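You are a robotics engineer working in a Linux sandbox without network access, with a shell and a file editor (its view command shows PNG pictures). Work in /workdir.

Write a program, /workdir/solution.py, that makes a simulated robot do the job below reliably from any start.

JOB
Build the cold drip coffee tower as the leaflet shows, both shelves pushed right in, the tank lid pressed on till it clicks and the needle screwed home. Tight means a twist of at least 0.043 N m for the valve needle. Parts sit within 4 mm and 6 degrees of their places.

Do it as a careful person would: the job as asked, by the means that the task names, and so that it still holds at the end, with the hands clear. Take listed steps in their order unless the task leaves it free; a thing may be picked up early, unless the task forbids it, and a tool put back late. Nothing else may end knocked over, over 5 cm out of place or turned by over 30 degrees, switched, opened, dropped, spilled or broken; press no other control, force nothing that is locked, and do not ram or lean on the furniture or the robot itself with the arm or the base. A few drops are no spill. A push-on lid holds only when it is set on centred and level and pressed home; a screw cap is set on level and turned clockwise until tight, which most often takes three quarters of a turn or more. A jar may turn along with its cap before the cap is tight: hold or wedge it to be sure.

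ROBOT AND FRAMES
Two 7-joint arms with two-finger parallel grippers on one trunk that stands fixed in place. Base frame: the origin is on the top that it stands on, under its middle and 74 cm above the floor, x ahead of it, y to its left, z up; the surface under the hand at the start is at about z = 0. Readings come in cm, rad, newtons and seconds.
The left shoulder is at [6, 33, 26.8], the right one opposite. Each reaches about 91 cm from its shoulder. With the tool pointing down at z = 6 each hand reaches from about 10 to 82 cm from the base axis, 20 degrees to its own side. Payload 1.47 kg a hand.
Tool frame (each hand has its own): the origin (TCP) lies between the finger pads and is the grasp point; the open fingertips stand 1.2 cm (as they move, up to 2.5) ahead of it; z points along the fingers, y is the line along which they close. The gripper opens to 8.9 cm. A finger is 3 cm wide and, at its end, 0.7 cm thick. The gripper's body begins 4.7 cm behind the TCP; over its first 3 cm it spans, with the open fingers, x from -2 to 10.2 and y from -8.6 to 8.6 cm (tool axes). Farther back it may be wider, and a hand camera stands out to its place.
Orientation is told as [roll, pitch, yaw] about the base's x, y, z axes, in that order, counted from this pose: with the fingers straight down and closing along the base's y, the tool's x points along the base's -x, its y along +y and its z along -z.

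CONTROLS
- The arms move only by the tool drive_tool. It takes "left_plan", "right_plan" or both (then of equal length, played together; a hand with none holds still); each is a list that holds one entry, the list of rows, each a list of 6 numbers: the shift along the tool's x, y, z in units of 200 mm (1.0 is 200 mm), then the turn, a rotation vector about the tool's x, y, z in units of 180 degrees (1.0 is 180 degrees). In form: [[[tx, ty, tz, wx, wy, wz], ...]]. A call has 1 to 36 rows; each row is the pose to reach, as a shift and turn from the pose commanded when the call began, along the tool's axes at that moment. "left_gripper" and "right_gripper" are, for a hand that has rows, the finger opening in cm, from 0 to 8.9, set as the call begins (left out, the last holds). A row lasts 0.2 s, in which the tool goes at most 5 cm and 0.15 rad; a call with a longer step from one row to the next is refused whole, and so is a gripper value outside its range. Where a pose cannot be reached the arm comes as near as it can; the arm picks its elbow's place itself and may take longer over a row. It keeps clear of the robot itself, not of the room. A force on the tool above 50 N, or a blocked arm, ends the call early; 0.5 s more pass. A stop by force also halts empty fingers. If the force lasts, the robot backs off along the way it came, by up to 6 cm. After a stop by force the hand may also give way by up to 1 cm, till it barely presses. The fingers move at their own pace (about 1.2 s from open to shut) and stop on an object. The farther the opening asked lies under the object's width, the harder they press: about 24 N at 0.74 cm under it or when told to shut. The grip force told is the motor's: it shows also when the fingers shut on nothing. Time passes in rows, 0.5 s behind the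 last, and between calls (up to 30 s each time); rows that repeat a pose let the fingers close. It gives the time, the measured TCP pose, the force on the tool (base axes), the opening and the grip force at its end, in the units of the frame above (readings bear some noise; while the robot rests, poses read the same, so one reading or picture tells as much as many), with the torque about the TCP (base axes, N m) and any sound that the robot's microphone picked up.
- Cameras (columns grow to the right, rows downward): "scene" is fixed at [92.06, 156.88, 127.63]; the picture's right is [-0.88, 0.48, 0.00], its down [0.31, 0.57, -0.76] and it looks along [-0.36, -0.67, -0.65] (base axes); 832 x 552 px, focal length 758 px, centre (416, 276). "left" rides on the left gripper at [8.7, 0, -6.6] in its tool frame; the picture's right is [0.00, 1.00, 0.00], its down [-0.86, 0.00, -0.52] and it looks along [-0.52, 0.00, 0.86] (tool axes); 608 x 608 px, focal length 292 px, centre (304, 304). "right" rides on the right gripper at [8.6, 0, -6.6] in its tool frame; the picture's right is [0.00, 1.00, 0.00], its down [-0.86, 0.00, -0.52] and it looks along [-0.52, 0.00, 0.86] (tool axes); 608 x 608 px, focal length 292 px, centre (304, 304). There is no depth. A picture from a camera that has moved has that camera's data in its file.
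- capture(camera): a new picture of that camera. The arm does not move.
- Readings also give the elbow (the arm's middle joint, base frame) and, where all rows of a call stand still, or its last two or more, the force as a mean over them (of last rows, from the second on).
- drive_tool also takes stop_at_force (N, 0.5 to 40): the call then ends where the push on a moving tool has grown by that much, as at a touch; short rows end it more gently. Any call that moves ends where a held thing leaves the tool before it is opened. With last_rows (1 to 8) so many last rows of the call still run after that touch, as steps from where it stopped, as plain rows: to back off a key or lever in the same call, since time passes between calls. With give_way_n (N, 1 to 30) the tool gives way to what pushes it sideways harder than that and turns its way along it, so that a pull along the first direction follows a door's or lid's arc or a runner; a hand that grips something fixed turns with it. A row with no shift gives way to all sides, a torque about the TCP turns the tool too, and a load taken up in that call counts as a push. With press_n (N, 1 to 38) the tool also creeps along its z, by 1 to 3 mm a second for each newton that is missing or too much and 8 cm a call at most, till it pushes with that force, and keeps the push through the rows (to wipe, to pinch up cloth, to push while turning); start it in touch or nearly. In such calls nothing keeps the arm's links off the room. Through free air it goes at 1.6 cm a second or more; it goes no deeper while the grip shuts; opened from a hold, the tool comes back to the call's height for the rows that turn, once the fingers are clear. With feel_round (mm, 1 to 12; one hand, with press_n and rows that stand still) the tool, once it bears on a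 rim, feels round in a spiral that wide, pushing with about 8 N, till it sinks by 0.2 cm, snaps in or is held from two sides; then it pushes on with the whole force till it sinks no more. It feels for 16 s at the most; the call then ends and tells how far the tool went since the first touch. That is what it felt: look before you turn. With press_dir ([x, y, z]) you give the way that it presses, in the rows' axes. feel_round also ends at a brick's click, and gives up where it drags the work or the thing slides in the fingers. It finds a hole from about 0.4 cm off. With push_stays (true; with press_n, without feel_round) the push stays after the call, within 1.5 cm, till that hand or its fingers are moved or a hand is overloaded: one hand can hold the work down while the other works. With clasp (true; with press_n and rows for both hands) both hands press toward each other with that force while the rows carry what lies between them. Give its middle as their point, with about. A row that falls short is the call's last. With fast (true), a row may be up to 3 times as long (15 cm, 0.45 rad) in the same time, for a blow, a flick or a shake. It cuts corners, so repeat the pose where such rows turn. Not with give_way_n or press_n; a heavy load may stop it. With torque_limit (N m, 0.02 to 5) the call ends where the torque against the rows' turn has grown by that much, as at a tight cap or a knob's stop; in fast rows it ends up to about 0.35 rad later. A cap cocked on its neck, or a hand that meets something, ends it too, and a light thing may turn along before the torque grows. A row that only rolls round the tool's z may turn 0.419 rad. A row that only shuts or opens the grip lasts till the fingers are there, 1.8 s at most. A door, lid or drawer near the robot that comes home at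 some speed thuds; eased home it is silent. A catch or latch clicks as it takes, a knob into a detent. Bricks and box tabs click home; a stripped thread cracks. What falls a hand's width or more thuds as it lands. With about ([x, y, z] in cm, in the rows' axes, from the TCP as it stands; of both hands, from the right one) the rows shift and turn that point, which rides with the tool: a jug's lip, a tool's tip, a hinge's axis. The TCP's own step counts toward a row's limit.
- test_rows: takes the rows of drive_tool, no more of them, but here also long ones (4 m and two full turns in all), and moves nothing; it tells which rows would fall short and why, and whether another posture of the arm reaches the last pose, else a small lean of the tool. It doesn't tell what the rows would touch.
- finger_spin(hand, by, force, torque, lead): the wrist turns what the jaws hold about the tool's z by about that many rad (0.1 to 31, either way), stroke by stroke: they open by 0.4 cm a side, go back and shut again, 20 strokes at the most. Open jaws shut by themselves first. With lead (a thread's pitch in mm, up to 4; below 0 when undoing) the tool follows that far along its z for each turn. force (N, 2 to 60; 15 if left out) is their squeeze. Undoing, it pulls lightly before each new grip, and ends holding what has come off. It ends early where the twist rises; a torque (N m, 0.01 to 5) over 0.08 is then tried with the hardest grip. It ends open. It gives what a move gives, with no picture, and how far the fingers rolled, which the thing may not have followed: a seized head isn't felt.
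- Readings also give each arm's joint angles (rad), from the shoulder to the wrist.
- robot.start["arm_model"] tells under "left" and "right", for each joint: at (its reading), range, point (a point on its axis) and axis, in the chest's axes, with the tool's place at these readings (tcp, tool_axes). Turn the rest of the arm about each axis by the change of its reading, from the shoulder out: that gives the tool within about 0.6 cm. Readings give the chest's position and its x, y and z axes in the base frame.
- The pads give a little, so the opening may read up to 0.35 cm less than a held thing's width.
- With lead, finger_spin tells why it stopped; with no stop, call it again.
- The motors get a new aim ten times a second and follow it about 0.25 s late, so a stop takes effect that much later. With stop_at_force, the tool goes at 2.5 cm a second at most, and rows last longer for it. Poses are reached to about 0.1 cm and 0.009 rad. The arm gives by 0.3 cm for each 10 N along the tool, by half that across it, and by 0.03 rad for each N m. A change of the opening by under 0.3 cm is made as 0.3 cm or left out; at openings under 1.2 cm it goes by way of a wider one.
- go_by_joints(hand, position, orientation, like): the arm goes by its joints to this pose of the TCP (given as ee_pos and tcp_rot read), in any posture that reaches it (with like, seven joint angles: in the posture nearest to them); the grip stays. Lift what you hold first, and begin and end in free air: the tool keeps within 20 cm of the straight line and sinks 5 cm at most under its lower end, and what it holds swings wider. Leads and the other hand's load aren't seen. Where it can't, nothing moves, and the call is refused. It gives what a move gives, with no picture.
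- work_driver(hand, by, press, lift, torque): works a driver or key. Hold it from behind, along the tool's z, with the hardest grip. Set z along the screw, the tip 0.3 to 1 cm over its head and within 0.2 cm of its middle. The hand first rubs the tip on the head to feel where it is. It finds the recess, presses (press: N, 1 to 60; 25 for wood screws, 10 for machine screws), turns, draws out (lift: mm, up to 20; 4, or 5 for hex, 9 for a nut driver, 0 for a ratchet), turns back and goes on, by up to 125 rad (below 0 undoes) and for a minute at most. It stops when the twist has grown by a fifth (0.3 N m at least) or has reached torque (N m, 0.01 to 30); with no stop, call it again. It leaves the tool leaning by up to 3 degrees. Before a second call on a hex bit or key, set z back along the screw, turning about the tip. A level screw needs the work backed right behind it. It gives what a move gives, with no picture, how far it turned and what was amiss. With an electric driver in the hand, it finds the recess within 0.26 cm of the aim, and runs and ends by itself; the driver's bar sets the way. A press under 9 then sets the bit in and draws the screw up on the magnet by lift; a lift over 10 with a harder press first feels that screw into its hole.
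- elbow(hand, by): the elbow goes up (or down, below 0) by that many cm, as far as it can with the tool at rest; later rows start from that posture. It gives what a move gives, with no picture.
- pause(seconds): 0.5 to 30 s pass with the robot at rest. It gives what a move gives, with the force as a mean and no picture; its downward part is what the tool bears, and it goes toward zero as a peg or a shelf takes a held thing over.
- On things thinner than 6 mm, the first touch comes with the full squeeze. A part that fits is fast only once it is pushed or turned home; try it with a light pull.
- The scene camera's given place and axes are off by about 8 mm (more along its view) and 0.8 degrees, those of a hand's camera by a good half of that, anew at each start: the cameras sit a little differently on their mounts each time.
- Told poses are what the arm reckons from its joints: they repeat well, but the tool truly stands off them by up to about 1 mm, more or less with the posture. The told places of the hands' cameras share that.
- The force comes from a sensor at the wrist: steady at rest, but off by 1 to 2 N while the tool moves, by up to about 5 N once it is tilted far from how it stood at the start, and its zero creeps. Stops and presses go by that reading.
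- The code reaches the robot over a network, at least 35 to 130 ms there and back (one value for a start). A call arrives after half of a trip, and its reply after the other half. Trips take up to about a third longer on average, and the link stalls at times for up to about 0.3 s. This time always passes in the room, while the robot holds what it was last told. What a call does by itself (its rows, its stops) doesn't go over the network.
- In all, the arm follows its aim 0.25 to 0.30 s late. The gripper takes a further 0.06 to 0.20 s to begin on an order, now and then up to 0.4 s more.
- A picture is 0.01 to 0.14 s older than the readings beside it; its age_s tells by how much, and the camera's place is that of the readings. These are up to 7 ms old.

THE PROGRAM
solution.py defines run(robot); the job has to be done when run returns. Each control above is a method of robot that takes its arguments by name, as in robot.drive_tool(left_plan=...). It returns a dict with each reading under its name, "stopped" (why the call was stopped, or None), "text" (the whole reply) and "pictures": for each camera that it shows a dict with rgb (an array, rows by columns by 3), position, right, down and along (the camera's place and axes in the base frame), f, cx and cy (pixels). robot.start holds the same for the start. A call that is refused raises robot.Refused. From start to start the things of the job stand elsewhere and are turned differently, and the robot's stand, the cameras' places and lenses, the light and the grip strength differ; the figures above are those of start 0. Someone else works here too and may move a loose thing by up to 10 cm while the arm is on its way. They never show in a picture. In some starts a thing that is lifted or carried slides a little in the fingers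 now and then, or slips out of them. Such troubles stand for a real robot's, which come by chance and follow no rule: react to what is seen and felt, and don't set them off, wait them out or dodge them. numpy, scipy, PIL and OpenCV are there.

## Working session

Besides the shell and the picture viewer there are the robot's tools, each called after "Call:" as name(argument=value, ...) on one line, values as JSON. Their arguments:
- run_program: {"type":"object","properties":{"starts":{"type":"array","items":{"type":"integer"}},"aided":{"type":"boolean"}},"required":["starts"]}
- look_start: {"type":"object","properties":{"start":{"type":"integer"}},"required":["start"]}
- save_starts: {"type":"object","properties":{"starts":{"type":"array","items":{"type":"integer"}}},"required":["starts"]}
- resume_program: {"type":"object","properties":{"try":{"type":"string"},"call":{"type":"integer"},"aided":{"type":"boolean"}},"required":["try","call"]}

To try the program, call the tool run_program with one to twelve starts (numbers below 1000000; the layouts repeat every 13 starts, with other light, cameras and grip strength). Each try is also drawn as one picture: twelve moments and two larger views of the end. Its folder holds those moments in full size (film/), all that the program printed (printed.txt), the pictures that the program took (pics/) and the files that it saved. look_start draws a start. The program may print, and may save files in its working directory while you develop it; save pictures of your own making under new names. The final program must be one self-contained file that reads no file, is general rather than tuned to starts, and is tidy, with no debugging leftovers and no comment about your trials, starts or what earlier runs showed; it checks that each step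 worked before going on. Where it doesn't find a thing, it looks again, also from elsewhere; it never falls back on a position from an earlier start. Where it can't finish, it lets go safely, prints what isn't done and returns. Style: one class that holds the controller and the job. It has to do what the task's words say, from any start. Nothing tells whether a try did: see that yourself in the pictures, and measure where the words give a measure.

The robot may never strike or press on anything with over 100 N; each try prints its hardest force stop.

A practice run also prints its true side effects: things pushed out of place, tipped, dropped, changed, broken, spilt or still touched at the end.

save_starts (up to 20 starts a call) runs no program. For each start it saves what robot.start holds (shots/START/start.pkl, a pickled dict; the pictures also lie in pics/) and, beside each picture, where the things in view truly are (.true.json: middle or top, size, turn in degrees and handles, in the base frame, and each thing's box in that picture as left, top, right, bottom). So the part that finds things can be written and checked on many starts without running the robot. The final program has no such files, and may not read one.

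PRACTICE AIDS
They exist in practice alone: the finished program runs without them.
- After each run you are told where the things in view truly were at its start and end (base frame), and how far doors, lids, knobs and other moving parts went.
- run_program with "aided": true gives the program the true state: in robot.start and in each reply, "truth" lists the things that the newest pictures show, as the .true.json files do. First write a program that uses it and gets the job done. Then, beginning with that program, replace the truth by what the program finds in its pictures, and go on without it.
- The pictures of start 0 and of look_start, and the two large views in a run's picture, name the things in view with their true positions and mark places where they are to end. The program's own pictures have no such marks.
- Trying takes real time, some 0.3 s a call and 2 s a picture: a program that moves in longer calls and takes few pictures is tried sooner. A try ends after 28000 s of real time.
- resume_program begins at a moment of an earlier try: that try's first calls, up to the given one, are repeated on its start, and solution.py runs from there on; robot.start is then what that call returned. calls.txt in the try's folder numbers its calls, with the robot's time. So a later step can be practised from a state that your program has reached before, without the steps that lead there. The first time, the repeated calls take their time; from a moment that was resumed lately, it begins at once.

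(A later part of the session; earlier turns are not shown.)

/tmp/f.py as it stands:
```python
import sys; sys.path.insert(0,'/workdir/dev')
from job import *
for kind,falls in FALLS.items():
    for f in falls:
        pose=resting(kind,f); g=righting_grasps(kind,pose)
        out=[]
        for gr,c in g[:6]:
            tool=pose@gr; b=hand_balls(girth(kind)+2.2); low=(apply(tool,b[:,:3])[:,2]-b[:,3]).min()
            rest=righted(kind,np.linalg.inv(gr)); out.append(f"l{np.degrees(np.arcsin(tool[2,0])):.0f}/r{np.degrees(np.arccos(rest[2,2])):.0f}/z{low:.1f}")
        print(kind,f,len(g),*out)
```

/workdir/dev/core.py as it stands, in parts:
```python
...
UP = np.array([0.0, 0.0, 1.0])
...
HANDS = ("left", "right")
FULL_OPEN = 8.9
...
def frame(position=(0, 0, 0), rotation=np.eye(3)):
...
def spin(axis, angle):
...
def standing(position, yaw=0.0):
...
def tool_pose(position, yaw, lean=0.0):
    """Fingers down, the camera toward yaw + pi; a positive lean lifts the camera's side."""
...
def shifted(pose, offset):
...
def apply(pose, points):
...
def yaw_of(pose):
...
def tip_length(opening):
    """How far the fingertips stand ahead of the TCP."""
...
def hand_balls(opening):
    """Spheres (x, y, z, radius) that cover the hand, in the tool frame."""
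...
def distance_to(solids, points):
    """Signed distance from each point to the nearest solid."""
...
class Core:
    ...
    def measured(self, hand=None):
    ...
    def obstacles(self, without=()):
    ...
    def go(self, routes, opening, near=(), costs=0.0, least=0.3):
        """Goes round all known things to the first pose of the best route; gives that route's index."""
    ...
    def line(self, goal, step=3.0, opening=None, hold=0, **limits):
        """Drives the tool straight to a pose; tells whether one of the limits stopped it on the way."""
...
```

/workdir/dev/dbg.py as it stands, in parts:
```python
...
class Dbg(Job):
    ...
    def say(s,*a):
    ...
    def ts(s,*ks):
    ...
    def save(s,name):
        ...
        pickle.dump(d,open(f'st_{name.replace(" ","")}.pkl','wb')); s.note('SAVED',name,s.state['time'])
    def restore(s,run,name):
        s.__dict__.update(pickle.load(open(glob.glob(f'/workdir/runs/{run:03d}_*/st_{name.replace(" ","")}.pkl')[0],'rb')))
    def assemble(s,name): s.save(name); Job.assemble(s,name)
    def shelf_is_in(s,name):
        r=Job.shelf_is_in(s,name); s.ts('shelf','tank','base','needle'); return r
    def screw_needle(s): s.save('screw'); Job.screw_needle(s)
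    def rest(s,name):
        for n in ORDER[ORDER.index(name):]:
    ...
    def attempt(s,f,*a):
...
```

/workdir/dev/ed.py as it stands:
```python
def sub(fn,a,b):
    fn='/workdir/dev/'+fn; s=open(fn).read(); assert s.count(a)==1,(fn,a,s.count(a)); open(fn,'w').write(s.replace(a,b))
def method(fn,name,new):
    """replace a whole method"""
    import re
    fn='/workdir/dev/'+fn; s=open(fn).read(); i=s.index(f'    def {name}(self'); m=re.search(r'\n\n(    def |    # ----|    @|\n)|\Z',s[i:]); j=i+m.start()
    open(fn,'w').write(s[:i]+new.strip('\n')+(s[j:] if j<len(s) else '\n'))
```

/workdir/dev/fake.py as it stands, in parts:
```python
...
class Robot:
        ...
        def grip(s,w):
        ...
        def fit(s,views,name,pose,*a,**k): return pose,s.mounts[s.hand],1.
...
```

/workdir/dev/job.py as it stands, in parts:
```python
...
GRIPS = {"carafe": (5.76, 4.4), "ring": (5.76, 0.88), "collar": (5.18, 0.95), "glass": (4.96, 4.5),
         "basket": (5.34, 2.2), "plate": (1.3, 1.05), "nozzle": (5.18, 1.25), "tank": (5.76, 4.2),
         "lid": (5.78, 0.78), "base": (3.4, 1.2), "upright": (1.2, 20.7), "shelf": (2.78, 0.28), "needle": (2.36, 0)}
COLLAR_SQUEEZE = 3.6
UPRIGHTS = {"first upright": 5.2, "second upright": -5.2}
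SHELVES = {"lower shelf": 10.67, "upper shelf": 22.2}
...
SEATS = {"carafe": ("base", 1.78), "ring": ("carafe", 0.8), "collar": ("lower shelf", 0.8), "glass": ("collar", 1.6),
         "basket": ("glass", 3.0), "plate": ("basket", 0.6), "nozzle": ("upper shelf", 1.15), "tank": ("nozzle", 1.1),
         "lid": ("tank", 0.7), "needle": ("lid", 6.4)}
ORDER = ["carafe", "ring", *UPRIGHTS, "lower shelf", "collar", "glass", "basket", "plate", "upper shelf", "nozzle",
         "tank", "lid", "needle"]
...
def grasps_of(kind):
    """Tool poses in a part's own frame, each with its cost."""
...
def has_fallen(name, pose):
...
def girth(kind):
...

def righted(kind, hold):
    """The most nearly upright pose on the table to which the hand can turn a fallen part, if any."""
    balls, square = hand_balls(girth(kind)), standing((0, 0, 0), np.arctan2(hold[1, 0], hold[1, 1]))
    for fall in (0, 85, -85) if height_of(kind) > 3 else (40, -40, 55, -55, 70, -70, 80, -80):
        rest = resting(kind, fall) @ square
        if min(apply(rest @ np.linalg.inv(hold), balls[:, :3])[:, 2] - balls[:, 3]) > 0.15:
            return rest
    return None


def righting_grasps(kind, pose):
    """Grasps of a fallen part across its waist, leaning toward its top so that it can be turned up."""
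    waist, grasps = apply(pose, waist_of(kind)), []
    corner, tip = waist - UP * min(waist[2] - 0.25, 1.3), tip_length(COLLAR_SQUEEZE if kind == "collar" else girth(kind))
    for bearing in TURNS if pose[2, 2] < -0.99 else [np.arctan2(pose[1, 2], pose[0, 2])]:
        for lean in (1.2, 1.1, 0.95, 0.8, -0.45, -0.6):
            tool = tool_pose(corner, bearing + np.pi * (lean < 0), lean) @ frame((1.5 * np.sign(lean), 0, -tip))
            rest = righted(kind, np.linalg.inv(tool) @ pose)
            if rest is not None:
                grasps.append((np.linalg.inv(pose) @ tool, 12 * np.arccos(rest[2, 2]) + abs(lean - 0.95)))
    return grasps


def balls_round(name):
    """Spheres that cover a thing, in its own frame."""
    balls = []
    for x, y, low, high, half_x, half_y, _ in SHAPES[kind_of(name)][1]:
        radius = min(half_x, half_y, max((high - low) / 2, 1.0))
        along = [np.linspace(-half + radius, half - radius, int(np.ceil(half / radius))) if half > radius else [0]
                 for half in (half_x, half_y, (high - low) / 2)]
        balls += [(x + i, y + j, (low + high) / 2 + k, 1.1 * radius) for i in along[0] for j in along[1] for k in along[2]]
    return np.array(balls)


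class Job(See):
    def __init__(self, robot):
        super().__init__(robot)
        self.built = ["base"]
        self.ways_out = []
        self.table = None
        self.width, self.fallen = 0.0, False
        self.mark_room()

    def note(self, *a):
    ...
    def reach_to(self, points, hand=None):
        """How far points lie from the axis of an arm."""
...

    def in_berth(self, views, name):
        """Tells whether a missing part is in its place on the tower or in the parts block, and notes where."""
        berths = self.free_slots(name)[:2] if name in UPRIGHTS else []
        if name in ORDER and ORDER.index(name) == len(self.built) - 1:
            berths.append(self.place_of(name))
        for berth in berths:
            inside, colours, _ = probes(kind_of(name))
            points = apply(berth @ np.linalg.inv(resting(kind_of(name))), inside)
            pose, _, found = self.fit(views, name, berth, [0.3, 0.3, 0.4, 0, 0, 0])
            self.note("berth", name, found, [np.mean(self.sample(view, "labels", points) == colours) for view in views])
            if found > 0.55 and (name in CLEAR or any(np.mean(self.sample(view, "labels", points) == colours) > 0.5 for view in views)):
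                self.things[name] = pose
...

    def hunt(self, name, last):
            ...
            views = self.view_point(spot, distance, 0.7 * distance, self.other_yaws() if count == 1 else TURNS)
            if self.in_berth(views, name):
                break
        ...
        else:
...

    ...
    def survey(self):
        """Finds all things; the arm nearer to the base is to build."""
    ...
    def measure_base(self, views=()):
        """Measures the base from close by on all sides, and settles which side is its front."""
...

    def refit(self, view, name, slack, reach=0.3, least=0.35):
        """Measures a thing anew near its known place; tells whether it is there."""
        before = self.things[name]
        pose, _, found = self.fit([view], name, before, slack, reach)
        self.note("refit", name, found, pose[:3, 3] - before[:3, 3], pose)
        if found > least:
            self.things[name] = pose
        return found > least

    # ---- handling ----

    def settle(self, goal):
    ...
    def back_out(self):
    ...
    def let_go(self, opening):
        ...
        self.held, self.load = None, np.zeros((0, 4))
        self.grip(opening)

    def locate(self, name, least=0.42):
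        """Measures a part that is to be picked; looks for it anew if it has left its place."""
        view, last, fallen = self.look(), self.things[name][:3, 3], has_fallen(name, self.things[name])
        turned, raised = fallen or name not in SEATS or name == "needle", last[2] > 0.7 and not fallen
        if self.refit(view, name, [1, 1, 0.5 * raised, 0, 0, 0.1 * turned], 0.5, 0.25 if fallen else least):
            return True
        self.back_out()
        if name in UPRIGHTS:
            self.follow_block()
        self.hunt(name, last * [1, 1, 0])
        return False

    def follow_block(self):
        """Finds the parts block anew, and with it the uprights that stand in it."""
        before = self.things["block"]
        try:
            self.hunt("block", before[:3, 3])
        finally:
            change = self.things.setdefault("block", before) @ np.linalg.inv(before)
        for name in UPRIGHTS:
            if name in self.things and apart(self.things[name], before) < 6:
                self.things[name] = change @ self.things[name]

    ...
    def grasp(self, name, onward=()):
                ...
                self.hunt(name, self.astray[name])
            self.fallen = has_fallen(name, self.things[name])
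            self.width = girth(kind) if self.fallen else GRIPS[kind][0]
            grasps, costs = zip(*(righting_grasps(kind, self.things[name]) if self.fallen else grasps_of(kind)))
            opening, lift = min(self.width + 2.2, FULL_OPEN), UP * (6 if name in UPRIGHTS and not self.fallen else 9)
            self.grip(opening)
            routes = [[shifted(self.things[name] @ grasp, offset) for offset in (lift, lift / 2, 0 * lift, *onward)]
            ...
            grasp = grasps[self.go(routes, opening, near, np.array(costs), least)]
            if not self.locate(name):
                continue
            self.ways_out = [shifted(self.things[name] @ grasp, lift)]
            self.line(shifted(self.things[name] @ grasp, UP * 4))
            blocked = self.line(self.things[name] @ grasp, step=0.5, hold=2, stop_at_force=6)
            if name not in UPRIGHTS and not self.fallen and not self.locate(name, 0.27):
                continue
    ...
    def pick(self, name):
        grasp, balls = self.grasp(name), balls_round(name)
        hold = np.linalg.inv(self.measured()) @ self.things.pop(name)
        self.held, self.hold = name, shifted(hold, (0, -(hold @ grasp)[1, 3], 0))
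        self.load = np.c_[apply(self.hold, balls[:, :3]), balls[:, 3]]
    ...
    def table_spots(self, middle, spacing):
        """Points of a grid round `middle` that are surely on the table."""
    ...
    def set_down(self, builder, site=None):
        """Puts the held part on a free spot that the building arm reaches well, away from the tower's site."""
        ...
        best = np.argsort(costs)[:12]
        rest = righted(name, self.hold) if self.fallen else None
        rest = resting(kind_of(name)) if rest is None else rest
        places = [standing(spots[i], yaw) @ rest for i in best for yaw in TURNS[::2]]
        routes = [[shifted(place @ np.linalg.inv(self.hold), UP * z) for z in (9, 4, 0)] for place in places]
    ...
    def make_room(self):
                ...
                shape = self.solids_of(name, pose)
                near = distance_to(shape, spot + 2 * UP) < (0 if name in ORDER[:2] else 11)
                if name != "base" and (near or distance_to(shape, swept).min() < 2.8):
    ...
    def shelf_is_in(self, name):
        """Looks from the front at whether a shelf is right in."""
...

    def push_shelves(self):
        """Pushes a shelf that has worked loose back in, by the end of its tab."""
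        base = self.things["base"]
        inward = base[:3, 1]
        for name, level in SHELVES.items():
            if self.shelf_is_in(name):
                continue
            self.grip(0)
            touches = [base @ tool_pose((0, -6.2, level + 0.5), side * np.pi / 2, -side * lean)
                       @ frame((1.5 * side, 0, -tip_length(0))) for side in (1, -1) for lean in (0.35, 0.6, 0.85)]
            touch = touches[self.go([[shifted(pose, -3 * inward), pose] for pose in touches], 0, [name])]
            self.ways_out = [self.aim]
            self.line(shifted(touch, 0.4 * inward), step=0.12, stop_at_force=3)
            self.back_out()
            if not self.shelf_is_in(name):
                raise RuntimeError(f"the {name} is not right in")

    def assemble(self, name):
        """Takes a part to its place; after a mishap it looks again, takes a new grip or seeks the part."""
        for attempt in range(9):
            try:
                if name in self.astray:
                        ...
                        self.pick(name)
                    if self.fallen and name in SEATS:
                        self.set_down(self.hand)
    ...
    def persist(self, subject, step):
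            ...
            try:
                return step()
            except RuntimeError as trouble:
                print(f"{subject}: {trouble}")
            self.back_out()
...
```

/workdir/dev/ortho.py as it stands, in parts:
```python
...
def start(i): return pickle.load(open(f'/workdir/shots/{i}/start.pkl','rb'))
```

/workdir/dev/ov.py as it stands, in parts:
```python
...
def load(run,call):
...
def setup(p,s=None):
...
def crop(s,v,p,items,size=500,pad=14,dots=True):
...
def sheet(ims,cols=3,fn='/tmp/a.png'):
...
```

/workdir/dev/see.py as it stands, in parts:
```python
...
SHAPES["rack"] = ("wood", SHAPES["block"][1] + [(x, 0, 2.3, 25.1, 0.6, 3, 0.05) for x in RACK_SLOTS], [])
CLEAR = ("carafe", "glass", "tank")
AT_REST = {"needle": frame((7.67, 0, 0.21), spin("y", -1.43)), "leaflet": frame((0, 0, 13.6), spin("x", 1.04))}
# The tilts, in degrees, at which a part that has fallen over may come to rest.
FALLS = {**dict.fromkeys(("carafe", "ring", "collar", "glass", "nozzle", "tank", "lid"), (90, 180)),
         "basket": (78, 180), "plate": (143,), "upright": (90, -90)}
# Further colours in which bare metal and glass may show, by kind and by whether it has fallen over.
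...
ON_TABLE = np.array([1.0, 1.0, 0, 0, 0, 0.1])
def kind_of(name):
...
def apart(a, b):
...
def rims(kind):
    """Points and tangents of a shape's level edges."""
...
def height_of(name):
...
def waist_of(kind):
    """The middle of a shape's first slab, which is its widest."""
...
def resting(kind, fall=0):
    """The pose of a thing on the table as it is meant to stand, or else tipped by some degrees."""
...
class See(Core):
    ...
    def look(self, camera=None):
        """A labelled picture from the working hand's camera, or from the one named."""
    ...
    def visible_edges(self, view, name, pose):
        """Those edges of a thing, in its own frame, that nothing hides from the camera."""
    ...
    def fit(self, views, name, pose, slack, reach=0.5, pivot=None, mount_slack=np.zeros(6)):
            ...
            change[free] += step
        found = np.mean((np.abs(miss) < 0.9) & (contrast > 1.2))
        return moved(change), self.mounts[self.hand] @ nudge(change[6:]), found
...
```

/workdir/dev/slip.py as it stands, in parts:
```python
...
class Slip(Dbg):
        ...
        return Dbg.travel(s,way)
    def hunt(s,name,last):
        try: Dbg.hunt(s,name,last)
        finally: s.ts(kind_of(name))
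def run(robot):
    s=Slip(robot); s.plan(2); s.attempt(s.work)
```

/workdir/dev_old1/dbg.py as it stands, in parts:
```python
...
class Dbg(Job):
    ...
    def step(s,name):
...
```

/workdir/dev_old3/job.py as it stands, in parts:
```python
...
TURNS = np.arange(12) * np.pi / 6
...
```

```bash
cd /workdir/dev; cat > /tmp/d.py <<'EOF'
import sys; sys.path.insert(0,'/workdir/dev')
from surv import *
ims=[]
p=load('048_start54',382); s,v=setup(p); T=s.things['tank']; e=s.visible_edges(v,'tank',T); print(len(e),len(rims('tank'))); ims.append(cv2.resize(p['rgb'],(400,400)))
ims.append(crop(s,v,p,[('tank',T)],400))
for c in (397,400,403):
    p=load('048_start54',c); s,v=setup(p); s.things.pop('lid',None)
    for f in (0,180):
        T,_,found=s.fit([v],'lid',standing((45.7,38.1,0))@resting('lid',f),ON_TABLE,.5); print(c,f,round(found,2))
        ims.append(crop(s,v,p,[('lid',T)],400))
sheet(ims,4)
EOF
python3 /tmp/d.py
```

```text
16 252
397 0 0.59
397 180 0.75
400 0 0.52
400 180 0.89
403 0 0.31
403 180 0.61
```

View /tmp/a.png

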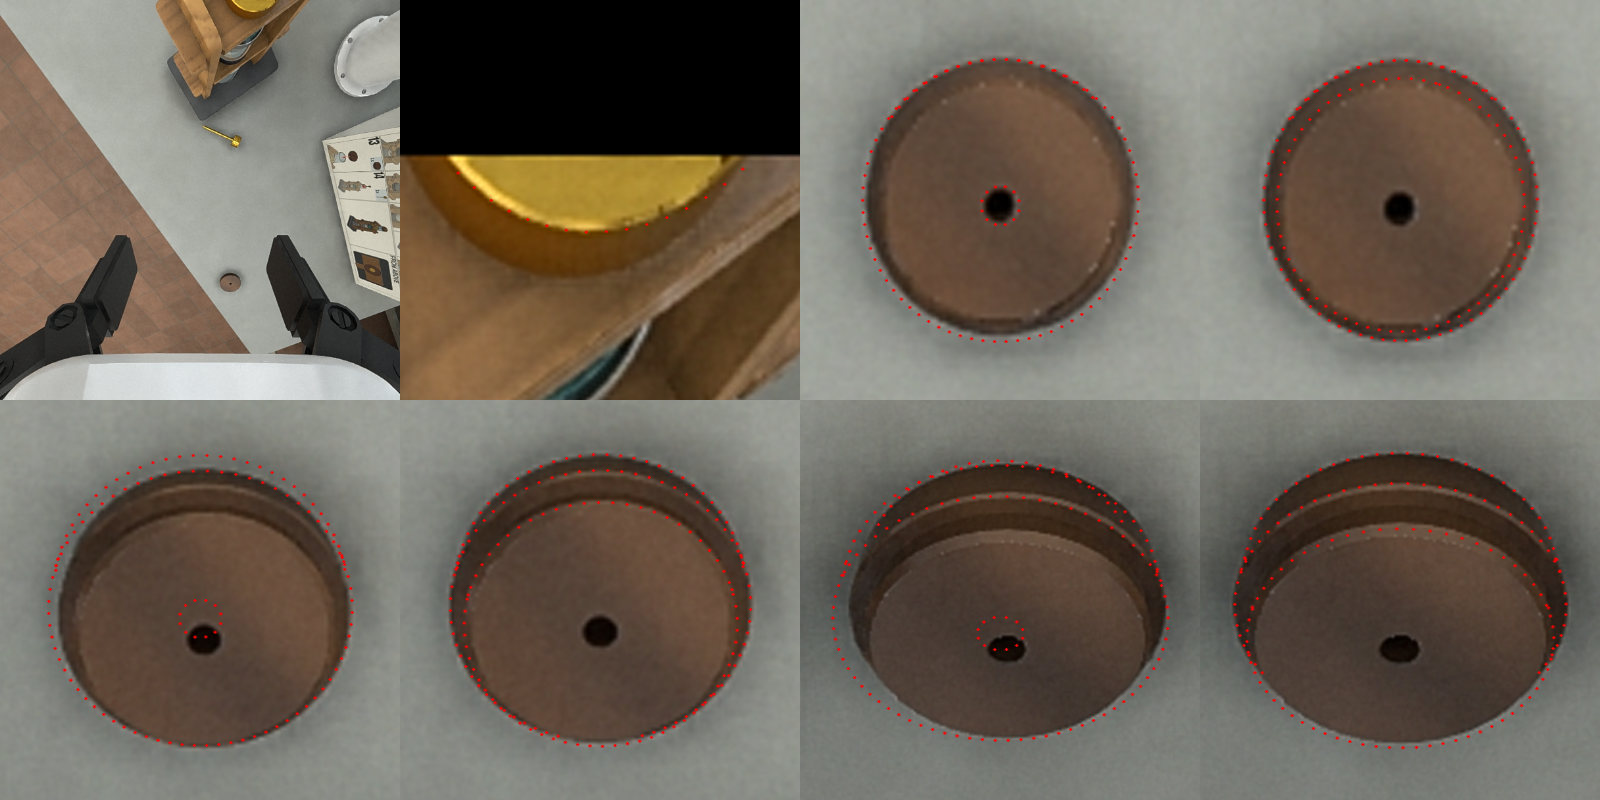

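```bash
cd /workdir/runs; grep -h DROP 045*/log.txt | sed -E "s/^#[0-9]+ DROP //; s/first //; s/ h[0-9]+ .*'tilt', ([0-9]+).*/ \1/" | sort | uniq -c | awk '{printf "%s:%s(%s) ",$2,$3,$1}'; echo; grep -B14 -A14 "ring: it does not go in" 048_start59/log.txt | cut -c1-150; grep -n "" 048_start59/log.txt | sed -n '/SAVED needle/,/SAVED screw/p' | cut -d: -f2- | cut -c1-150
```

```text
basket:0(4) basket:180(1) basket:78(3) carafe:0(2) carafe:180(1) carafe:90(4) carafe:h24(1) collar:0(2) collar:90(1) collar:h10(1) collar:h15(1) collar:h16(1) collar:h20(1) collar:h5(1) glass:0(2) glass:90(6) lid:0(3) lid:155(1) lid:161(1) lid:45(1) lid:h19(1) lid:h22(1) needle:82(5) needle:h21(1) needle:h6(1) nozzle:0(6) nozzle:h24(1) nozzle:h7(1) plate:0(5) plate:143(2) ring:0(5) ring:h10(1) ring:h16(1) ring:h21(1) tank:0(2) tank:38(1) tank:90(5) upright:0(4) upright:90(2) upright:h15(1) upright:h18(1) 
#61 refit ring 0.74 [-0.01  0.02  0.  ] [55.90 4.98 0.00 y0.0 t0.0]
#62 grip ring 5.63 21.0 [-0.01  0.04 -0.02]
#66    TRUE ring [42.3, 16.6] z[11.0, 12.7] y-22.0 t0
#66 hold ring 0.63 [-0.01 -0.   -0.  ] [-0.07 -0.02 -0.  ]
#66 hold ring 0.62 [-0.    0.   -0.01] [-0.07 -0.13 -0.  ]
#66    belief [42.31 16.63 11.01 y47.3 t0.2]
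#66 refit carafe 0.83 [0.01 0.01 0.  ] [40.43 22.39 0.83 y-42.6 t0.0]
#73 lowered (0, 0) 0.39 [-0.6  0.2  0.7]
#76 lowered (1, 0) 0.39 [-0.6  0.4  0.8]
#79 lowered (-1, 0) 0.39 [-0.5  0.4  1.1]
#82 lowered (0, 1) 0.39 [-0.5  0.2  0.8]
#85 lowered (0, -1) 0.36 [-0.3  0.   0.8]
#88 lowered (2, 0) 0.37 [-0.3 -0.3  0.7]
#91 lowered (-2, 0) 1.05 [-0.2  0.2  0.6]
#92 ring: it does not go in
#96    TRUE ring [42.3, 16.6] z[10.7, 12.4] y-22.0 t0
#96 hold ring 0.53 [ 0.2  -0.01  0.  ] [0.13 0.01 0.  ]
#96 hold ring 0.64 [ 0.01 -0.    0.27] [ 0.04 -0.21 -0.  ]
#96    belief [42.25 16.66 10.75 y47.2 t0.1]
#96 refit carafe 0.84 [0.   0.07 0.  ] [40.43 22.46 0.83 y-42.6 t0.0]
#103 lowered (0, 0) 0.10 [-0.3  0.1  0.7]
#107 refit ring 0.68 [ 0.01 -0.03  0.12] [40.44 22.43 7.35 y47.3 t0.0]
#107    TRUE ring [40.5, 22.4] z[7.3, 9.0] y-22.0 t0
#107 SAVED first upright 199.60
#111 refit first upright 0.86 [-0.08  0.05  0.  ] [11.44 12.52 0.60 y47.4 t0.0]
#114 grip first upright 1.2 20.4 [-0.   -0.01 -0.04]
#121    TRUE upright [7.8, 8.4] z[0.6, 25.1] y48.0 t0 | upright [44.0, 26.1] z[5.5, 30.0] y47.0 t0
#121 hold first upright 0.85 [ 0.   -0.01 -0.  ] [-0.01  0.23 -0.04]
#121 hold first upright 0.86 [ 0.   -0.01 -0.  ] [-0.01  0.23 -0.04]
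#401 SAVED needle 705.20
#407 refit needle 0.63 [0.   0.11 0.  ] [34.59 33.46 0.21 y-14.3 t81.9]
#410 refit needle 0.55 [0.05 0.06 0.  ] [34.64 33.52 0.21 y-14.0 t81.9]
#411 grip needle 2.32 21.3 [-0.04 -0.05  0.04]
#415 CALL go_by_joints it found no way there; nothing moved
#415    from [-0.49 -0.09  0.46  1.7  -2.42 -0.69  0.88] to [-0.13  0.39  0.74  1.1  -2.85 -1.32 -1.77]
#418 CALL go_by_joints it found no way there; nothing moved
#418    from [-0.21 -0.26  0.06  2.32 -1.64 -0.35 -1.77] to [-0.33 -0.06  0.01  2.21 -0.96  0.42 -1.08]
#423 CALL go_by_joints it found no way there; nothing moved
#423    from [ 1.13 -0.54 -0.22  2.05 -0.23  0.62  2.57] to [ 1.02 -0.46 -0.01  2.25  0.76 -0.32  2.33]
#427    TRUE needle [40.8, 22.7] z[34.0, 42.8] y-172.0 t8
#427 hold needle 0.64 [0.21 0.01 0.  ] [-0.14  0.    0.29]
#427 hold needle 0.83 [0.23 0.02 0.34] [-0.13  0.42  0.25]
#427    belief [40.45 22.64 34.17 y-160.6 t0.8]
#427 refit lid 0.77 [-0.08  0.02  0.  ] [40.26 22.50 29.89 y-12.9 t0.0]
#434 lowered (0, 0) 5.31 [ 1.6 -0.5 -0.7]
#437 lowered (1, 0) 3.67 [ 1.6 -0.8 -0.8]
#440 lowered (-1, 0) 5.32 [ 1.4 -0.5 -1.1]
#443 lowered (0, 1) 5.33 [ 1.7 -0.5 -0.7]
#446 lowered (0, -1) 5.32 [ 1.6 -0.9 -0.5]
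#449 lowered (2, 0) 3.75 [ 1.8 -0.4 -1.6]
#452 lowered (-2, 0) 5.30 [ 1.6 -0.6 -0.4]
#453 needle: it does not go in
#457    TRUE needle [40.5, 22.6] z[34.3, 43.1] y-173.0 t8
#457 hold needle 0.75 [ 0.01 -0.   -0.  ] [0.01 0.   0.03]
#457 hold needle 0.84 [ 0.01 -0.   -0.03] [0.   1.58 0.07]
#457    belief [40.25 22.53 34.47 y-161.8 t0.2]
#457 refit lid 0.76 [-0.   -0.02  0.  ] [40.25 22.47 29.89 y-12.9 t0.0]
#464 lowered (0, 0) 5.29 [ 1.2 -0.8 -0.7]
#467 lowered (1, 0) 5.30 [ 1.6 -0.7 -1.1]
#470 lowered (-1, 0) 5.28 [ 1.5 -0.6 -0.6]
#473 lowered (0, 1) 5.31 [ 1.5 -0.7 -0.3]
#476 lowered (0, -1) 5.31 [ 1.3 -0.8 -0.7]
#479 lowered (2, 0) 3.72 [ 1.6 -0.5 -2. ]
#482 lowered (-2, 0) 5.30 [ 1.6 -0.5 -0.5]
#483 needle: it does not go in
#496 refit needle 0.62 [ 0.07 -0.07  0.  ] [51.29 43.62 0.21 y-60.5 t81.9]
#499 refit needle 0.71 [-0.06  0.1   0.  ] [51.23 43.73 0.21 y-60.3 t81.9]
#500 grip needle 2.37 21.2 [ 0.03 -0.08 -0.  ]
#505    TRUE needle [40.2, 22.5] z[34.3, 42.8] y37.0 t0
#505 hold needle 0.57 [ 0.11  0.02 -0.  ] [-0.11 -0.    0.05]
#505 hold needle 0.66 [0.03 0.02 0.16] [-0.15 -1.23  0.11]
#505    belief [40.29 22.53 34.34 y48.2 t0.4]
#505 refit lid 0.74 [0.17 0.04 0.  ] [40.42 22.51 29.89 y-12.9 t0.0]
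#513 lowered (0, 0) -0.32 [0.6 2.6 1.4]
#517 refit needle 0.62 [-0.08 -0.1   0.04] [40.34 22.42 25.13 y47.9 t0.0]
#517    TRUE needle [40.4, 22.5] z[25.1, 33.6] y37.0 t0
#517 SAVED screw 951.40
```

```bash
cd /workdir/dev; cat > /tmp/e.py <<'EOF'
import sys; sys.path.insert(0,'/workdir/dev')
from ed import *
sub('see.py','found = np.mean((np.abs(miss) < 0.9) & (contrast > 1.2))','found = np.sum((np.abs(miss) < 0.9) & (contrast > 1.2)) / max(len(miss), 45)')
s=open('/workdir/dev/job.py').read()
i=s.index('def righted(kind, hold):'); j=s.index('def balls_round(name):')
s=s[:i]+'''def righted(kind, hold):
    """The most nearly upright pose on the table to which the hand can turn a fallen part, if any."""
    balls, square = hand_balls(girth(kind)), standing((0, 0, 0), np.arctan2(hold[1, 0], hold[1, 1]))
    falls = (0, 85, -85) if height_of(kind) > 3 else (40, -40, 55, -55, 70, -70, 80, -80)
    for fall in falls * int(abs(hold[1, 2]) < 0.7):
        rest = resting(kind, fall) @ square
        if min(apply(rest @ np.linalg.inv(hold), balls[:, :3])[:, 2] - balls[:, 3]) > 0.15:
            return rest
    return None


def righting_grasps(kind, pose):
    """Grasps of a fallen part across its waist, leaning toward its top so that it can be turned up.

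    Where that leaves no room, a tall part can be taken by its ends and laid down elsewhere.
    """
    waist, pointing, grasps = apply(pose, waist_of(kind)), np.arctan2(pose[1, 2], pose[0, 2]), []
    corner, tip = waist - UP * min(waist[2] - 0.25, 1.3), tip_length(COLLAR_SQUEEZE if kind == "collar" else girth(kind))
    for bearing in TURNS if pose[2, 2] < -0.99 else [pointing]:
        for lean in (1.2, 1.1, 0.95, 0.8, 0.4, 0.1, -0.1, -0.45, -0.6):
            tool = tool_pose(corner, bearing + np.pi * (lean < 0), lean) @ frame((1.5 * np.sign(lean), 0, -tip))
            rest = righted(kind, np.linalg.inv(tool) @ pose)
            if rest is not None:
                grasps.append((tool, 12 * np.arccos(rest[2, 2]) + abs(lean - 0.95)))
    if 3 < height_of(kind) < FULL_OPEN and abs(pose[2, 2]) < 0.3:
        middle, back = apply(pose, UP * height_of(kind) / 2) * [1, 1, 0], frame((0, 0, -tip_length(height_of(kind))))
        grasps += [(tool_pose(middle + UP * (0.3 + 1.5 * abs(lean)), pointing + side * np.pi / 2, lean) @ back, 25 + 9 * abs(lean))
                   for side in (1, -1) for lean in (0, 0.4, -0.4)]
    return [(np.linalg.inv(pose) @ tool, cost) for tool, cost in grasps]


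'''+s[j:]
open('/workdir/dev/job.py','w').write(s)
sub('job.py','self.width, self.fallen = 0.0, False','self.width, self.lay = 0.0, None')
sub('job.py','''    def in_berth(self, views, name):
        """Tells whether a missing part is in its place on the tower or in the parts block, and notes where."""''','''    def in_berth(self, views, name, last):
        """Tells whether a part has dropped into its place on the tower or in the parts block, and notes where."""''')
sub('job.py','''        for berth in berths:
''','''        for berth in [berth for berth in berths if apart(berth, frame(last)) < 8]:
''')
sub('job.py','if self.in_berth(views, name):','if count < 2 and self.in_berth(views, name, last):')
sub('job.py','self.grip(opening)\n\n    def locate','self.grip(min(opening, FULL_OPEN))\n\n    def locate')
method('job.py','locate','''
    def locate(self, name, least=0.42):
        """Measures a part that is to be picked; tells whether it was as expected, and else finds it anew."""
        view, pose = self.look(), self.things[name]
        fallen = has_fallen(name, pose)
        turned, raised = fallen or name not in SEATS or name == "needle", pose[2, 3] > 0.7 and not fallen
        found = self.refit(view, name, [1, 1, 0.5 * raised, 0, 0, 0.1 * turned], 0.5, 0.25 if fallen else least)
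        if found < 0.7 and name in FLAT and not raised and abs(pose[2, 2]) > 0.99:
            flipped = standing(pose[:3, 3] * [1, 1, 0]) @ resting(name, 0 if fallen else 180)
            flipped, _, better = self.fit([view], name, flipped, ON_TABLE)
            self.note("flipped", better)
            if better > max(found + 0.2, 0.6):
                self.things[name] = flipped
                self.back_out()
                return False
        if not found:
            self.back_out()
            if name in UPRIGHTS:
                self.follow_block()
            self.hunt(name, pose[:3, 3] * [1, 1, 0])
        return found > 0
''')
method('job.py','refit','''
    def refit(self, view, name, slack, reach=0.3, least=0.35):
        """Measures a thing anew near its known place; gives the share of its edges seen, or 0 if it is not there."""
        before = self.things[name]
        pose, _, found = self.fit([view], name, before, slack, reach)
        self.note("refit", name, found, pose[:3, 3] - before[:3, 3], pose)
        if found < least:
            return 0.0
        self.things[name] = pose
        return found
''')
sub('see.py','CLEAR = ("carafe", "glass", "tank")','CLEAR, FLAT = ("carafe", "glass", "tank"), ("ring", "collar", "nozzle", "lid")')
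sub('see.py','''FALLS = {**dict.fromkeys(("carafe", "ring", "collar", "glass", "nozzle", "tank", "lid"), (90, 180)),
         "basket": (78, 180), "plate": (143,), "upright": (90, -90)}''','''FALLS = {**dict.fromkeys(CLEAR + FLAT, (90, 180)), "basket": (78, 180), "plate": (143,), "upright": (90, -90)}''')
sub('job.py','''            self.fallen = has_fallen(name, self.things[name])
            self.width = girth(kind) if self.fallen else GRIPS[kind][0]
            grasps, costs = zip(*(righting_grasps(kind, self.things[name]) if self.fallen else grasps_of(kind)))
            opening, lift = min(self.width + 2.2, FULL_OPEN), UP * (6 if name in UPRIGHTS and not self.fallen else 9)
''','''            fallen = has_fallen(name, self.things[name])
            grasps, costs = zip(*(righting_grasps(kind, self.things[name]) if fallen else grasps_of(kind)))
            opening, lift = FULL_OPEN if fallen else GRIPS[kind][0] + 2.2, UP * (6 if name in UPRIGHTS and not fallen else 9)
''')
sub('job.py','''            if not self.locate(name):
                continue
''','''            self.width = (height_of(kind) if abs(grasp[2, 1]) > 0.7 else girth(kind)) if fallen else GRIPS[kind][0]
            if not self.locate(name):
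                continue
''')
sub('job.py','if name not in UPRIGHTS and not self.fallen and not self.locate(name, 0.27):','if name not in UPRIGHTS and not fallen and not self.locate(name, 0.27):')
sub('job.py','''        hold = np.linalg.inv(self.measured()) @ self.things.pop(name)
''','''        pose = self.things.pop(name)
        hold = np.linalg.inv(self.measured()) @ pose
        self.lay = shifted(pose, apply(pose, UP * height_of(name) / 2) * [-1, -1, 0]) if has_fallen(name, pose) else None
''')
sub('job.py','''        rest = righted(name, self.hold) if self.fallen else None
        rest = resting(kind_of(name)) if rest is None else rest
''','''        rest = resting(kind_of(name)) if self.lay is None else righted(name, self.hold)
        rest = self.lay if rest is None else rest
''')
sub('job.py','if self.fallen and name in SEATS:','if self.lay is not None and name in SEATS:')
sub('job.py','(0 if name in ORDER[:2] else 11)','(0 if name in ORDER[:2] and not has_fallen(name, pose) else 11)')
sub('job.py','''            try:
                return step()
''','''            try:
                for name, last in list(self.astray.items()):
                    self.hunt(name, last)
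                return step()
''')
method('job.py','push_shelves','''
    def push_shelves(self):
        """Takes a shelf that has worked loose by its tab, which squares it, and pushes it back in."""
        base = self.things["base"]
        inward = base[:3, 1]
        for name, level in SHELVES.items():
            if self.shelf_is_in(name):
                continue
            self.grip(4.5)
            grasps = [base @ tool_pose((0, -3.8, level + 0.9), side * np.pi / 2, -side * lean)
                      @ frame((1.5 * side, 0, -tip_length(GRIPS["shelf"][0]))) for side in (1, -1) for lean in (0.4, 0.6, 0.85)]
            grasp = grasps[self.go([[shifted(pose, UP - 4 * inward), pose] for pose in grasps], 4.5, [name])]
            self.ways_out = [self.aim]
            if not self.line(grasp, step=0.5, hold=2, stop_at_force=4):
                self.grip(0)
                self.line(shifted(grasp, 0.6 * inward), step=0.1, stop_at_force=5)
                self.grip(4.5)
            self.back_out()
            if not self.shelf_is_in(name):
                raise RuntimeError(f"the {name} is not right in")
''')
sub('dbg.py','''    def restore(s,run,name):
        s.__dict__.update(pickle.load(open(glob.glob(f'/workdir/runs/{run:03d}_*/st_{name.replace(" ","")}.pkl')[0],'rb')))''','''    def restore(s,run,name):
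        s.__dict__.update(pickle.load(open(f'/workdir/runs/{run}/st_{name.replace(" ","")}.pkl','rb')))
    def lose(s):
        s.say('LOST',s.held,s.measured()@s.hold); Job.lose(s)
    def hunt(s,name,last):
        try: Job.hunt(s,name,last)
        finally: s.ts(kind_of(name))''')
sub('slip.py','''    def hunt(s,name,last):
        try: Dbg.hunt(s,name,last)
        finally: s.ts(kind_of(name))
''','')
EOF
python3 /tmp/e.py; python3 /tmp/f.py 2>&1 | cut -c1-150 | tail -3; grep -n "fallen" job.py | grep self.fallen
cat > ../solution.py <<'EOF'
import sys
sys.path.insert(0,'/workdir/dev')
from dbg import *
def run(robot):
    s=Dbg(robot); s.restore('048_start57','screw'); s.loud=True; s.aims={h:s.measured(h) for h in HANDS}; s.table_tints={'left':np.array([4.79,.027,-.046],np.float32)}
    s.things['needle'][2,3]=24.5; s.attempt(s.push_shelves)
EOF
```

```text
plate 143 6 l69/r40/z0.6 l63/r40/z0.8 l54/r55/z0.9 l46/r55/z0.9 l-26/r80/z1.0 l-34/r70/z1.0
upright 90 9 l69/r0/z0.4 l63/r0/z0.7 l54/r0/z0.8 l46/r0/z0.9 l23/r0/z1.0 l6/r0/z0.9
upright -90 9 l69/r0/z0.4 l63/r0/z0.7 l54/r0/z0.8 l46/r0/z0.9 l23/r0/z1.0 l6/r0/z0.9
```

Call:
resume_program(try="048_start57", call=562, aided=true)

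```text
start 57: the program ran to its end; ended at 1067 s after 13 calls; force stops 0; side effects: none; picture: runs/049_start57/film.png
truly, at the start (base frame, cm): slate base middle [37.0, 19.4, 1.3], turned 48.0 degrees; slotted upright middle [8.2, 7.1, 12.8], turned 15.0 degrees; slotted shelf middle [42.5, 0.4, 0.5], turned 120.0 degrees; slotted upright middle [13.5, 8.5, 12.8], turned 15.0 degrees; slotted shelf middle [25.7, -11.2, 0.5], turned -133.0 degrees; coffee carafe middle [51.1, 35.5, 3.6], turned 137.0 degrees; funnel ring middle [48.4, 12.4, 0.9], turned -51.0 degrees; rubber collar middle [22.4, 27.2, 0.9], turned 14.0 degrees; brew glass middle [60.2, 14.7, 3.1], turned 30.0 degrees; coffee basket middle [61.1, 27.8, 2.0], turned -34.0 degrees; shower plate middle [71.8, 24.5, 1.2], turned -67.0 degrees; drip nozzle middle [52.2, 24.6, 1.2], turned -46.0 degrees; water tank middle [55.7, 49.6, 3.6], turned -139.0 degrees; tank lid middle [73.6, 36.5, 0.8], turned 77.0 degrees; valve needle middle [16.6, -5.2, 0.8], turned 116.0 degrees; leaflet middle [43.2, 63.6, 13.3], turned 43.0 degrees
truly, at the end (base frame, cm): slate base middle [37.0, 19.4, 1.3], turned 48.0 degrees; slotted upright middle [33.5, 15.6, 13.2], turned 48.0 degrees; slotted shelf middle [38.1, 18.4, 11.1], turned 48.0 degrees; slotted upright middle [40.4, 23.3, 13.2], turned 48.0 degrees; slotted shelf middle [38.1, 18.4, 22.7], turned 48.0 degrees; coffee carafe middle [37.0, 19.5, 4.4], turned 125.0 degrees; funnel ring middle [36.9, 19.5, 8.2], turned -62.0 degrees; rubber collar middle [36.9, 19.5, 11.7], turned -1.0 degrees; brew glass middle [36.9, 19.4, 14.0], turned -12.0 degrees; coffee basket middle [36.9, 19.4, 16.1], turned -47.0 degrees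; shower plate middle [36.9, 19.3, 18.7], turned -80.0 degrees; drip nozzle middle [36.9, 19.5, 23.2], turned 178.0 degrees; water tank middle [36.9, 19.5, 26.8], turned 173.0 degrees; tank lid middle [36.9, 19.6, 30.7], turned -4.0 degrees; valve needle middle [36.9, 19.6, 28.8], turned 6.0 degrees
#431 refit lower shelf 0.86 [ 0.02 -0.02 -0.  ] [36.87 19.51 10.60 y47.8 t0.0]
#431 shelf lower shelf [0.01 0.04 10.60 y-0.3 t0.0]
#431    TRUE base [37.0, 19.4] z[0.0, 2.6] y48.0 t0 | shelf [38.1, 18.4] z[10.6, 11.6] y48.0 t0 | shelf [38.2, 18.1] z[22.2, 23.2] y45.0 t0 | tank [36.9, 19.4] z[23.3, 30.4] y171.0 t0 | needle [37.0, 19.4] z[24.5, 33.0] y3.0 t0
#433 refit upper shelf 0.86 [ 0.06 -0.12  0.  ] [36.98 19.34 22.15 y45.3 t0.0]
#433 shelf upper shelf [-0.05 -0.15 22.15 y-2.7 t0.0]
#433    TRUE base [37.0, 19.4] z[0.0, 2.6] y48.0 t0 | shelf [38.1, 18.4] z[10.6, 11.6] y48.0 t0 | shelf [38.2, 18.1] z[22.2, 23.2] y45.0 t0 | tank [36.9, 19.4] z[23.3, 30.4] y171.0 t0 | needle [37.0, 19.4] z[24.5, 33.0] y3.0 t0
#442 refit upper shelf 0.85 [-0.12  0.18  0.  ] [36.86 19.52 22.15 y47.5 t0.0]
#442 shelf upper shelf [0.01 0.06 22.15 y-0.5 t0.0]
#442    TRUE base [37.0, 19.4] z[0.0, 2.6] y48.0 t0 | shelf [38.1, 18.4] z[10.6, 11.6] y48.0 t0 | shelf [38.1, 18.4] z[22.2, 23.2] y48.0 t0 | tank [36.9, 19.5] z[23.3, 30.4] y173.0 t0 | needle [36.9, 19.6] z[24.5, 33.0] y6.0 t0
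#442 DONE cpu 3
```

```bash
cd /workdir/dev; cat > tip.py <<'EOF'
import sys
sys.path.insert(0,'/workdir/dev')
from dbg import *
def run(robot):
    s=Dbg(robot); s.attempt(go,s)
def go(s):
    views=s.survey(); s.save('surveyed'); s.measure_base(views) if s.reach_to(s.things['base'][:3,3])>27 else 0
    rng=np.random.default_rng(int(s.robot.start['pictures']['scene']['rgb'].sum()%100000))
    names=list(rng.choice(['tank','glass','basket','carafe'],3,replace=False))+list(rng.choice(['plate','nozzle','collar','lid','ring'],1))+['first upright']
    for name in map(str,names):
        try:
            s.pick(name); here=s.measured()@s.hold; mid=apply(here,UP*height_of(name)/2)
            if name in UPRIGHTS:
                spots=s.table_spots(s.things['base'][:3,3],3.); d=distance_to(s.obstacles(),spots+UP); ok=(s.reach_to(spots)>25)&(s.reach_to(spots)<60)&(np.linalg.norm(spots,axis=1)>20)&(s.reach_to(spots,HANDS[s.hand=='left'])>20)
                inner=-(spots[:,:2]@s.table[:,:2].T+s.table[:,2]).max(1); spot=spots[np.argmax(np.minimum(d,inner+6)*ok)]
                poses=[standing(spot+UP*2,y)@frame(rotation=spin('y',.25))@np.linalg.inv(s.hold) for y in TURNS]
            else:
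                poses=[standing(mid*[1,1,0]+UP*(height_of(name)/2+4.5),y)@frame(rotation=spin('y',a))@frame(-UP*height_of(name)/2)@standing((0,0,0),-yaw_of(np.linalg.inv(s.hold)))@np.linalg.inv(s.hold) for y in TURNS for a in (1.0,-1.0)]
            s.go([[p] for p in poses],FULL_OPEN,least=.5,costs=rng.uniform(0,3,len(poses)))
            s.held=None; s.line(s.aim,opening=8.9,hold=4); s.line(s.aim@frame(-6*UP)); s.held=name
            try: s.lose()
            except RuntimeError: pass
        except RuntimeError as e:
            s.say('ERR',name,e); s.back_out(); continue
        res='FAILED'; hist=[]
        for k in range(5):
            try:
                if not s.held:
                    s.pick(name); hist.append('up' if s.lay is None else f"{np.degrees(np.arccos(s.lay[2,2])):.0f}w{s.width:.1f}")
                lay=s.lay; s.set_down(s.hand); s.look(); s.ts(kind_of(name))
                if lay is None or name in UPRIGHTS: res='OK'; break
            except RuntimeError as e:
                hist.append(str(e)[:30]); s.back_out()
                if 'nowhere' in str(e): break
        t=[t['tilt'] for t in s.state['truth'] if t['name'].split()[-1]==kind_of(name)]
        s.say('RESULT',name,res,hist,t)
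        if s.held: s.let_go(8.9)
        s.astray.clear()
EOF
cp tip.py ../solution.py
```

```text
(no output)
```

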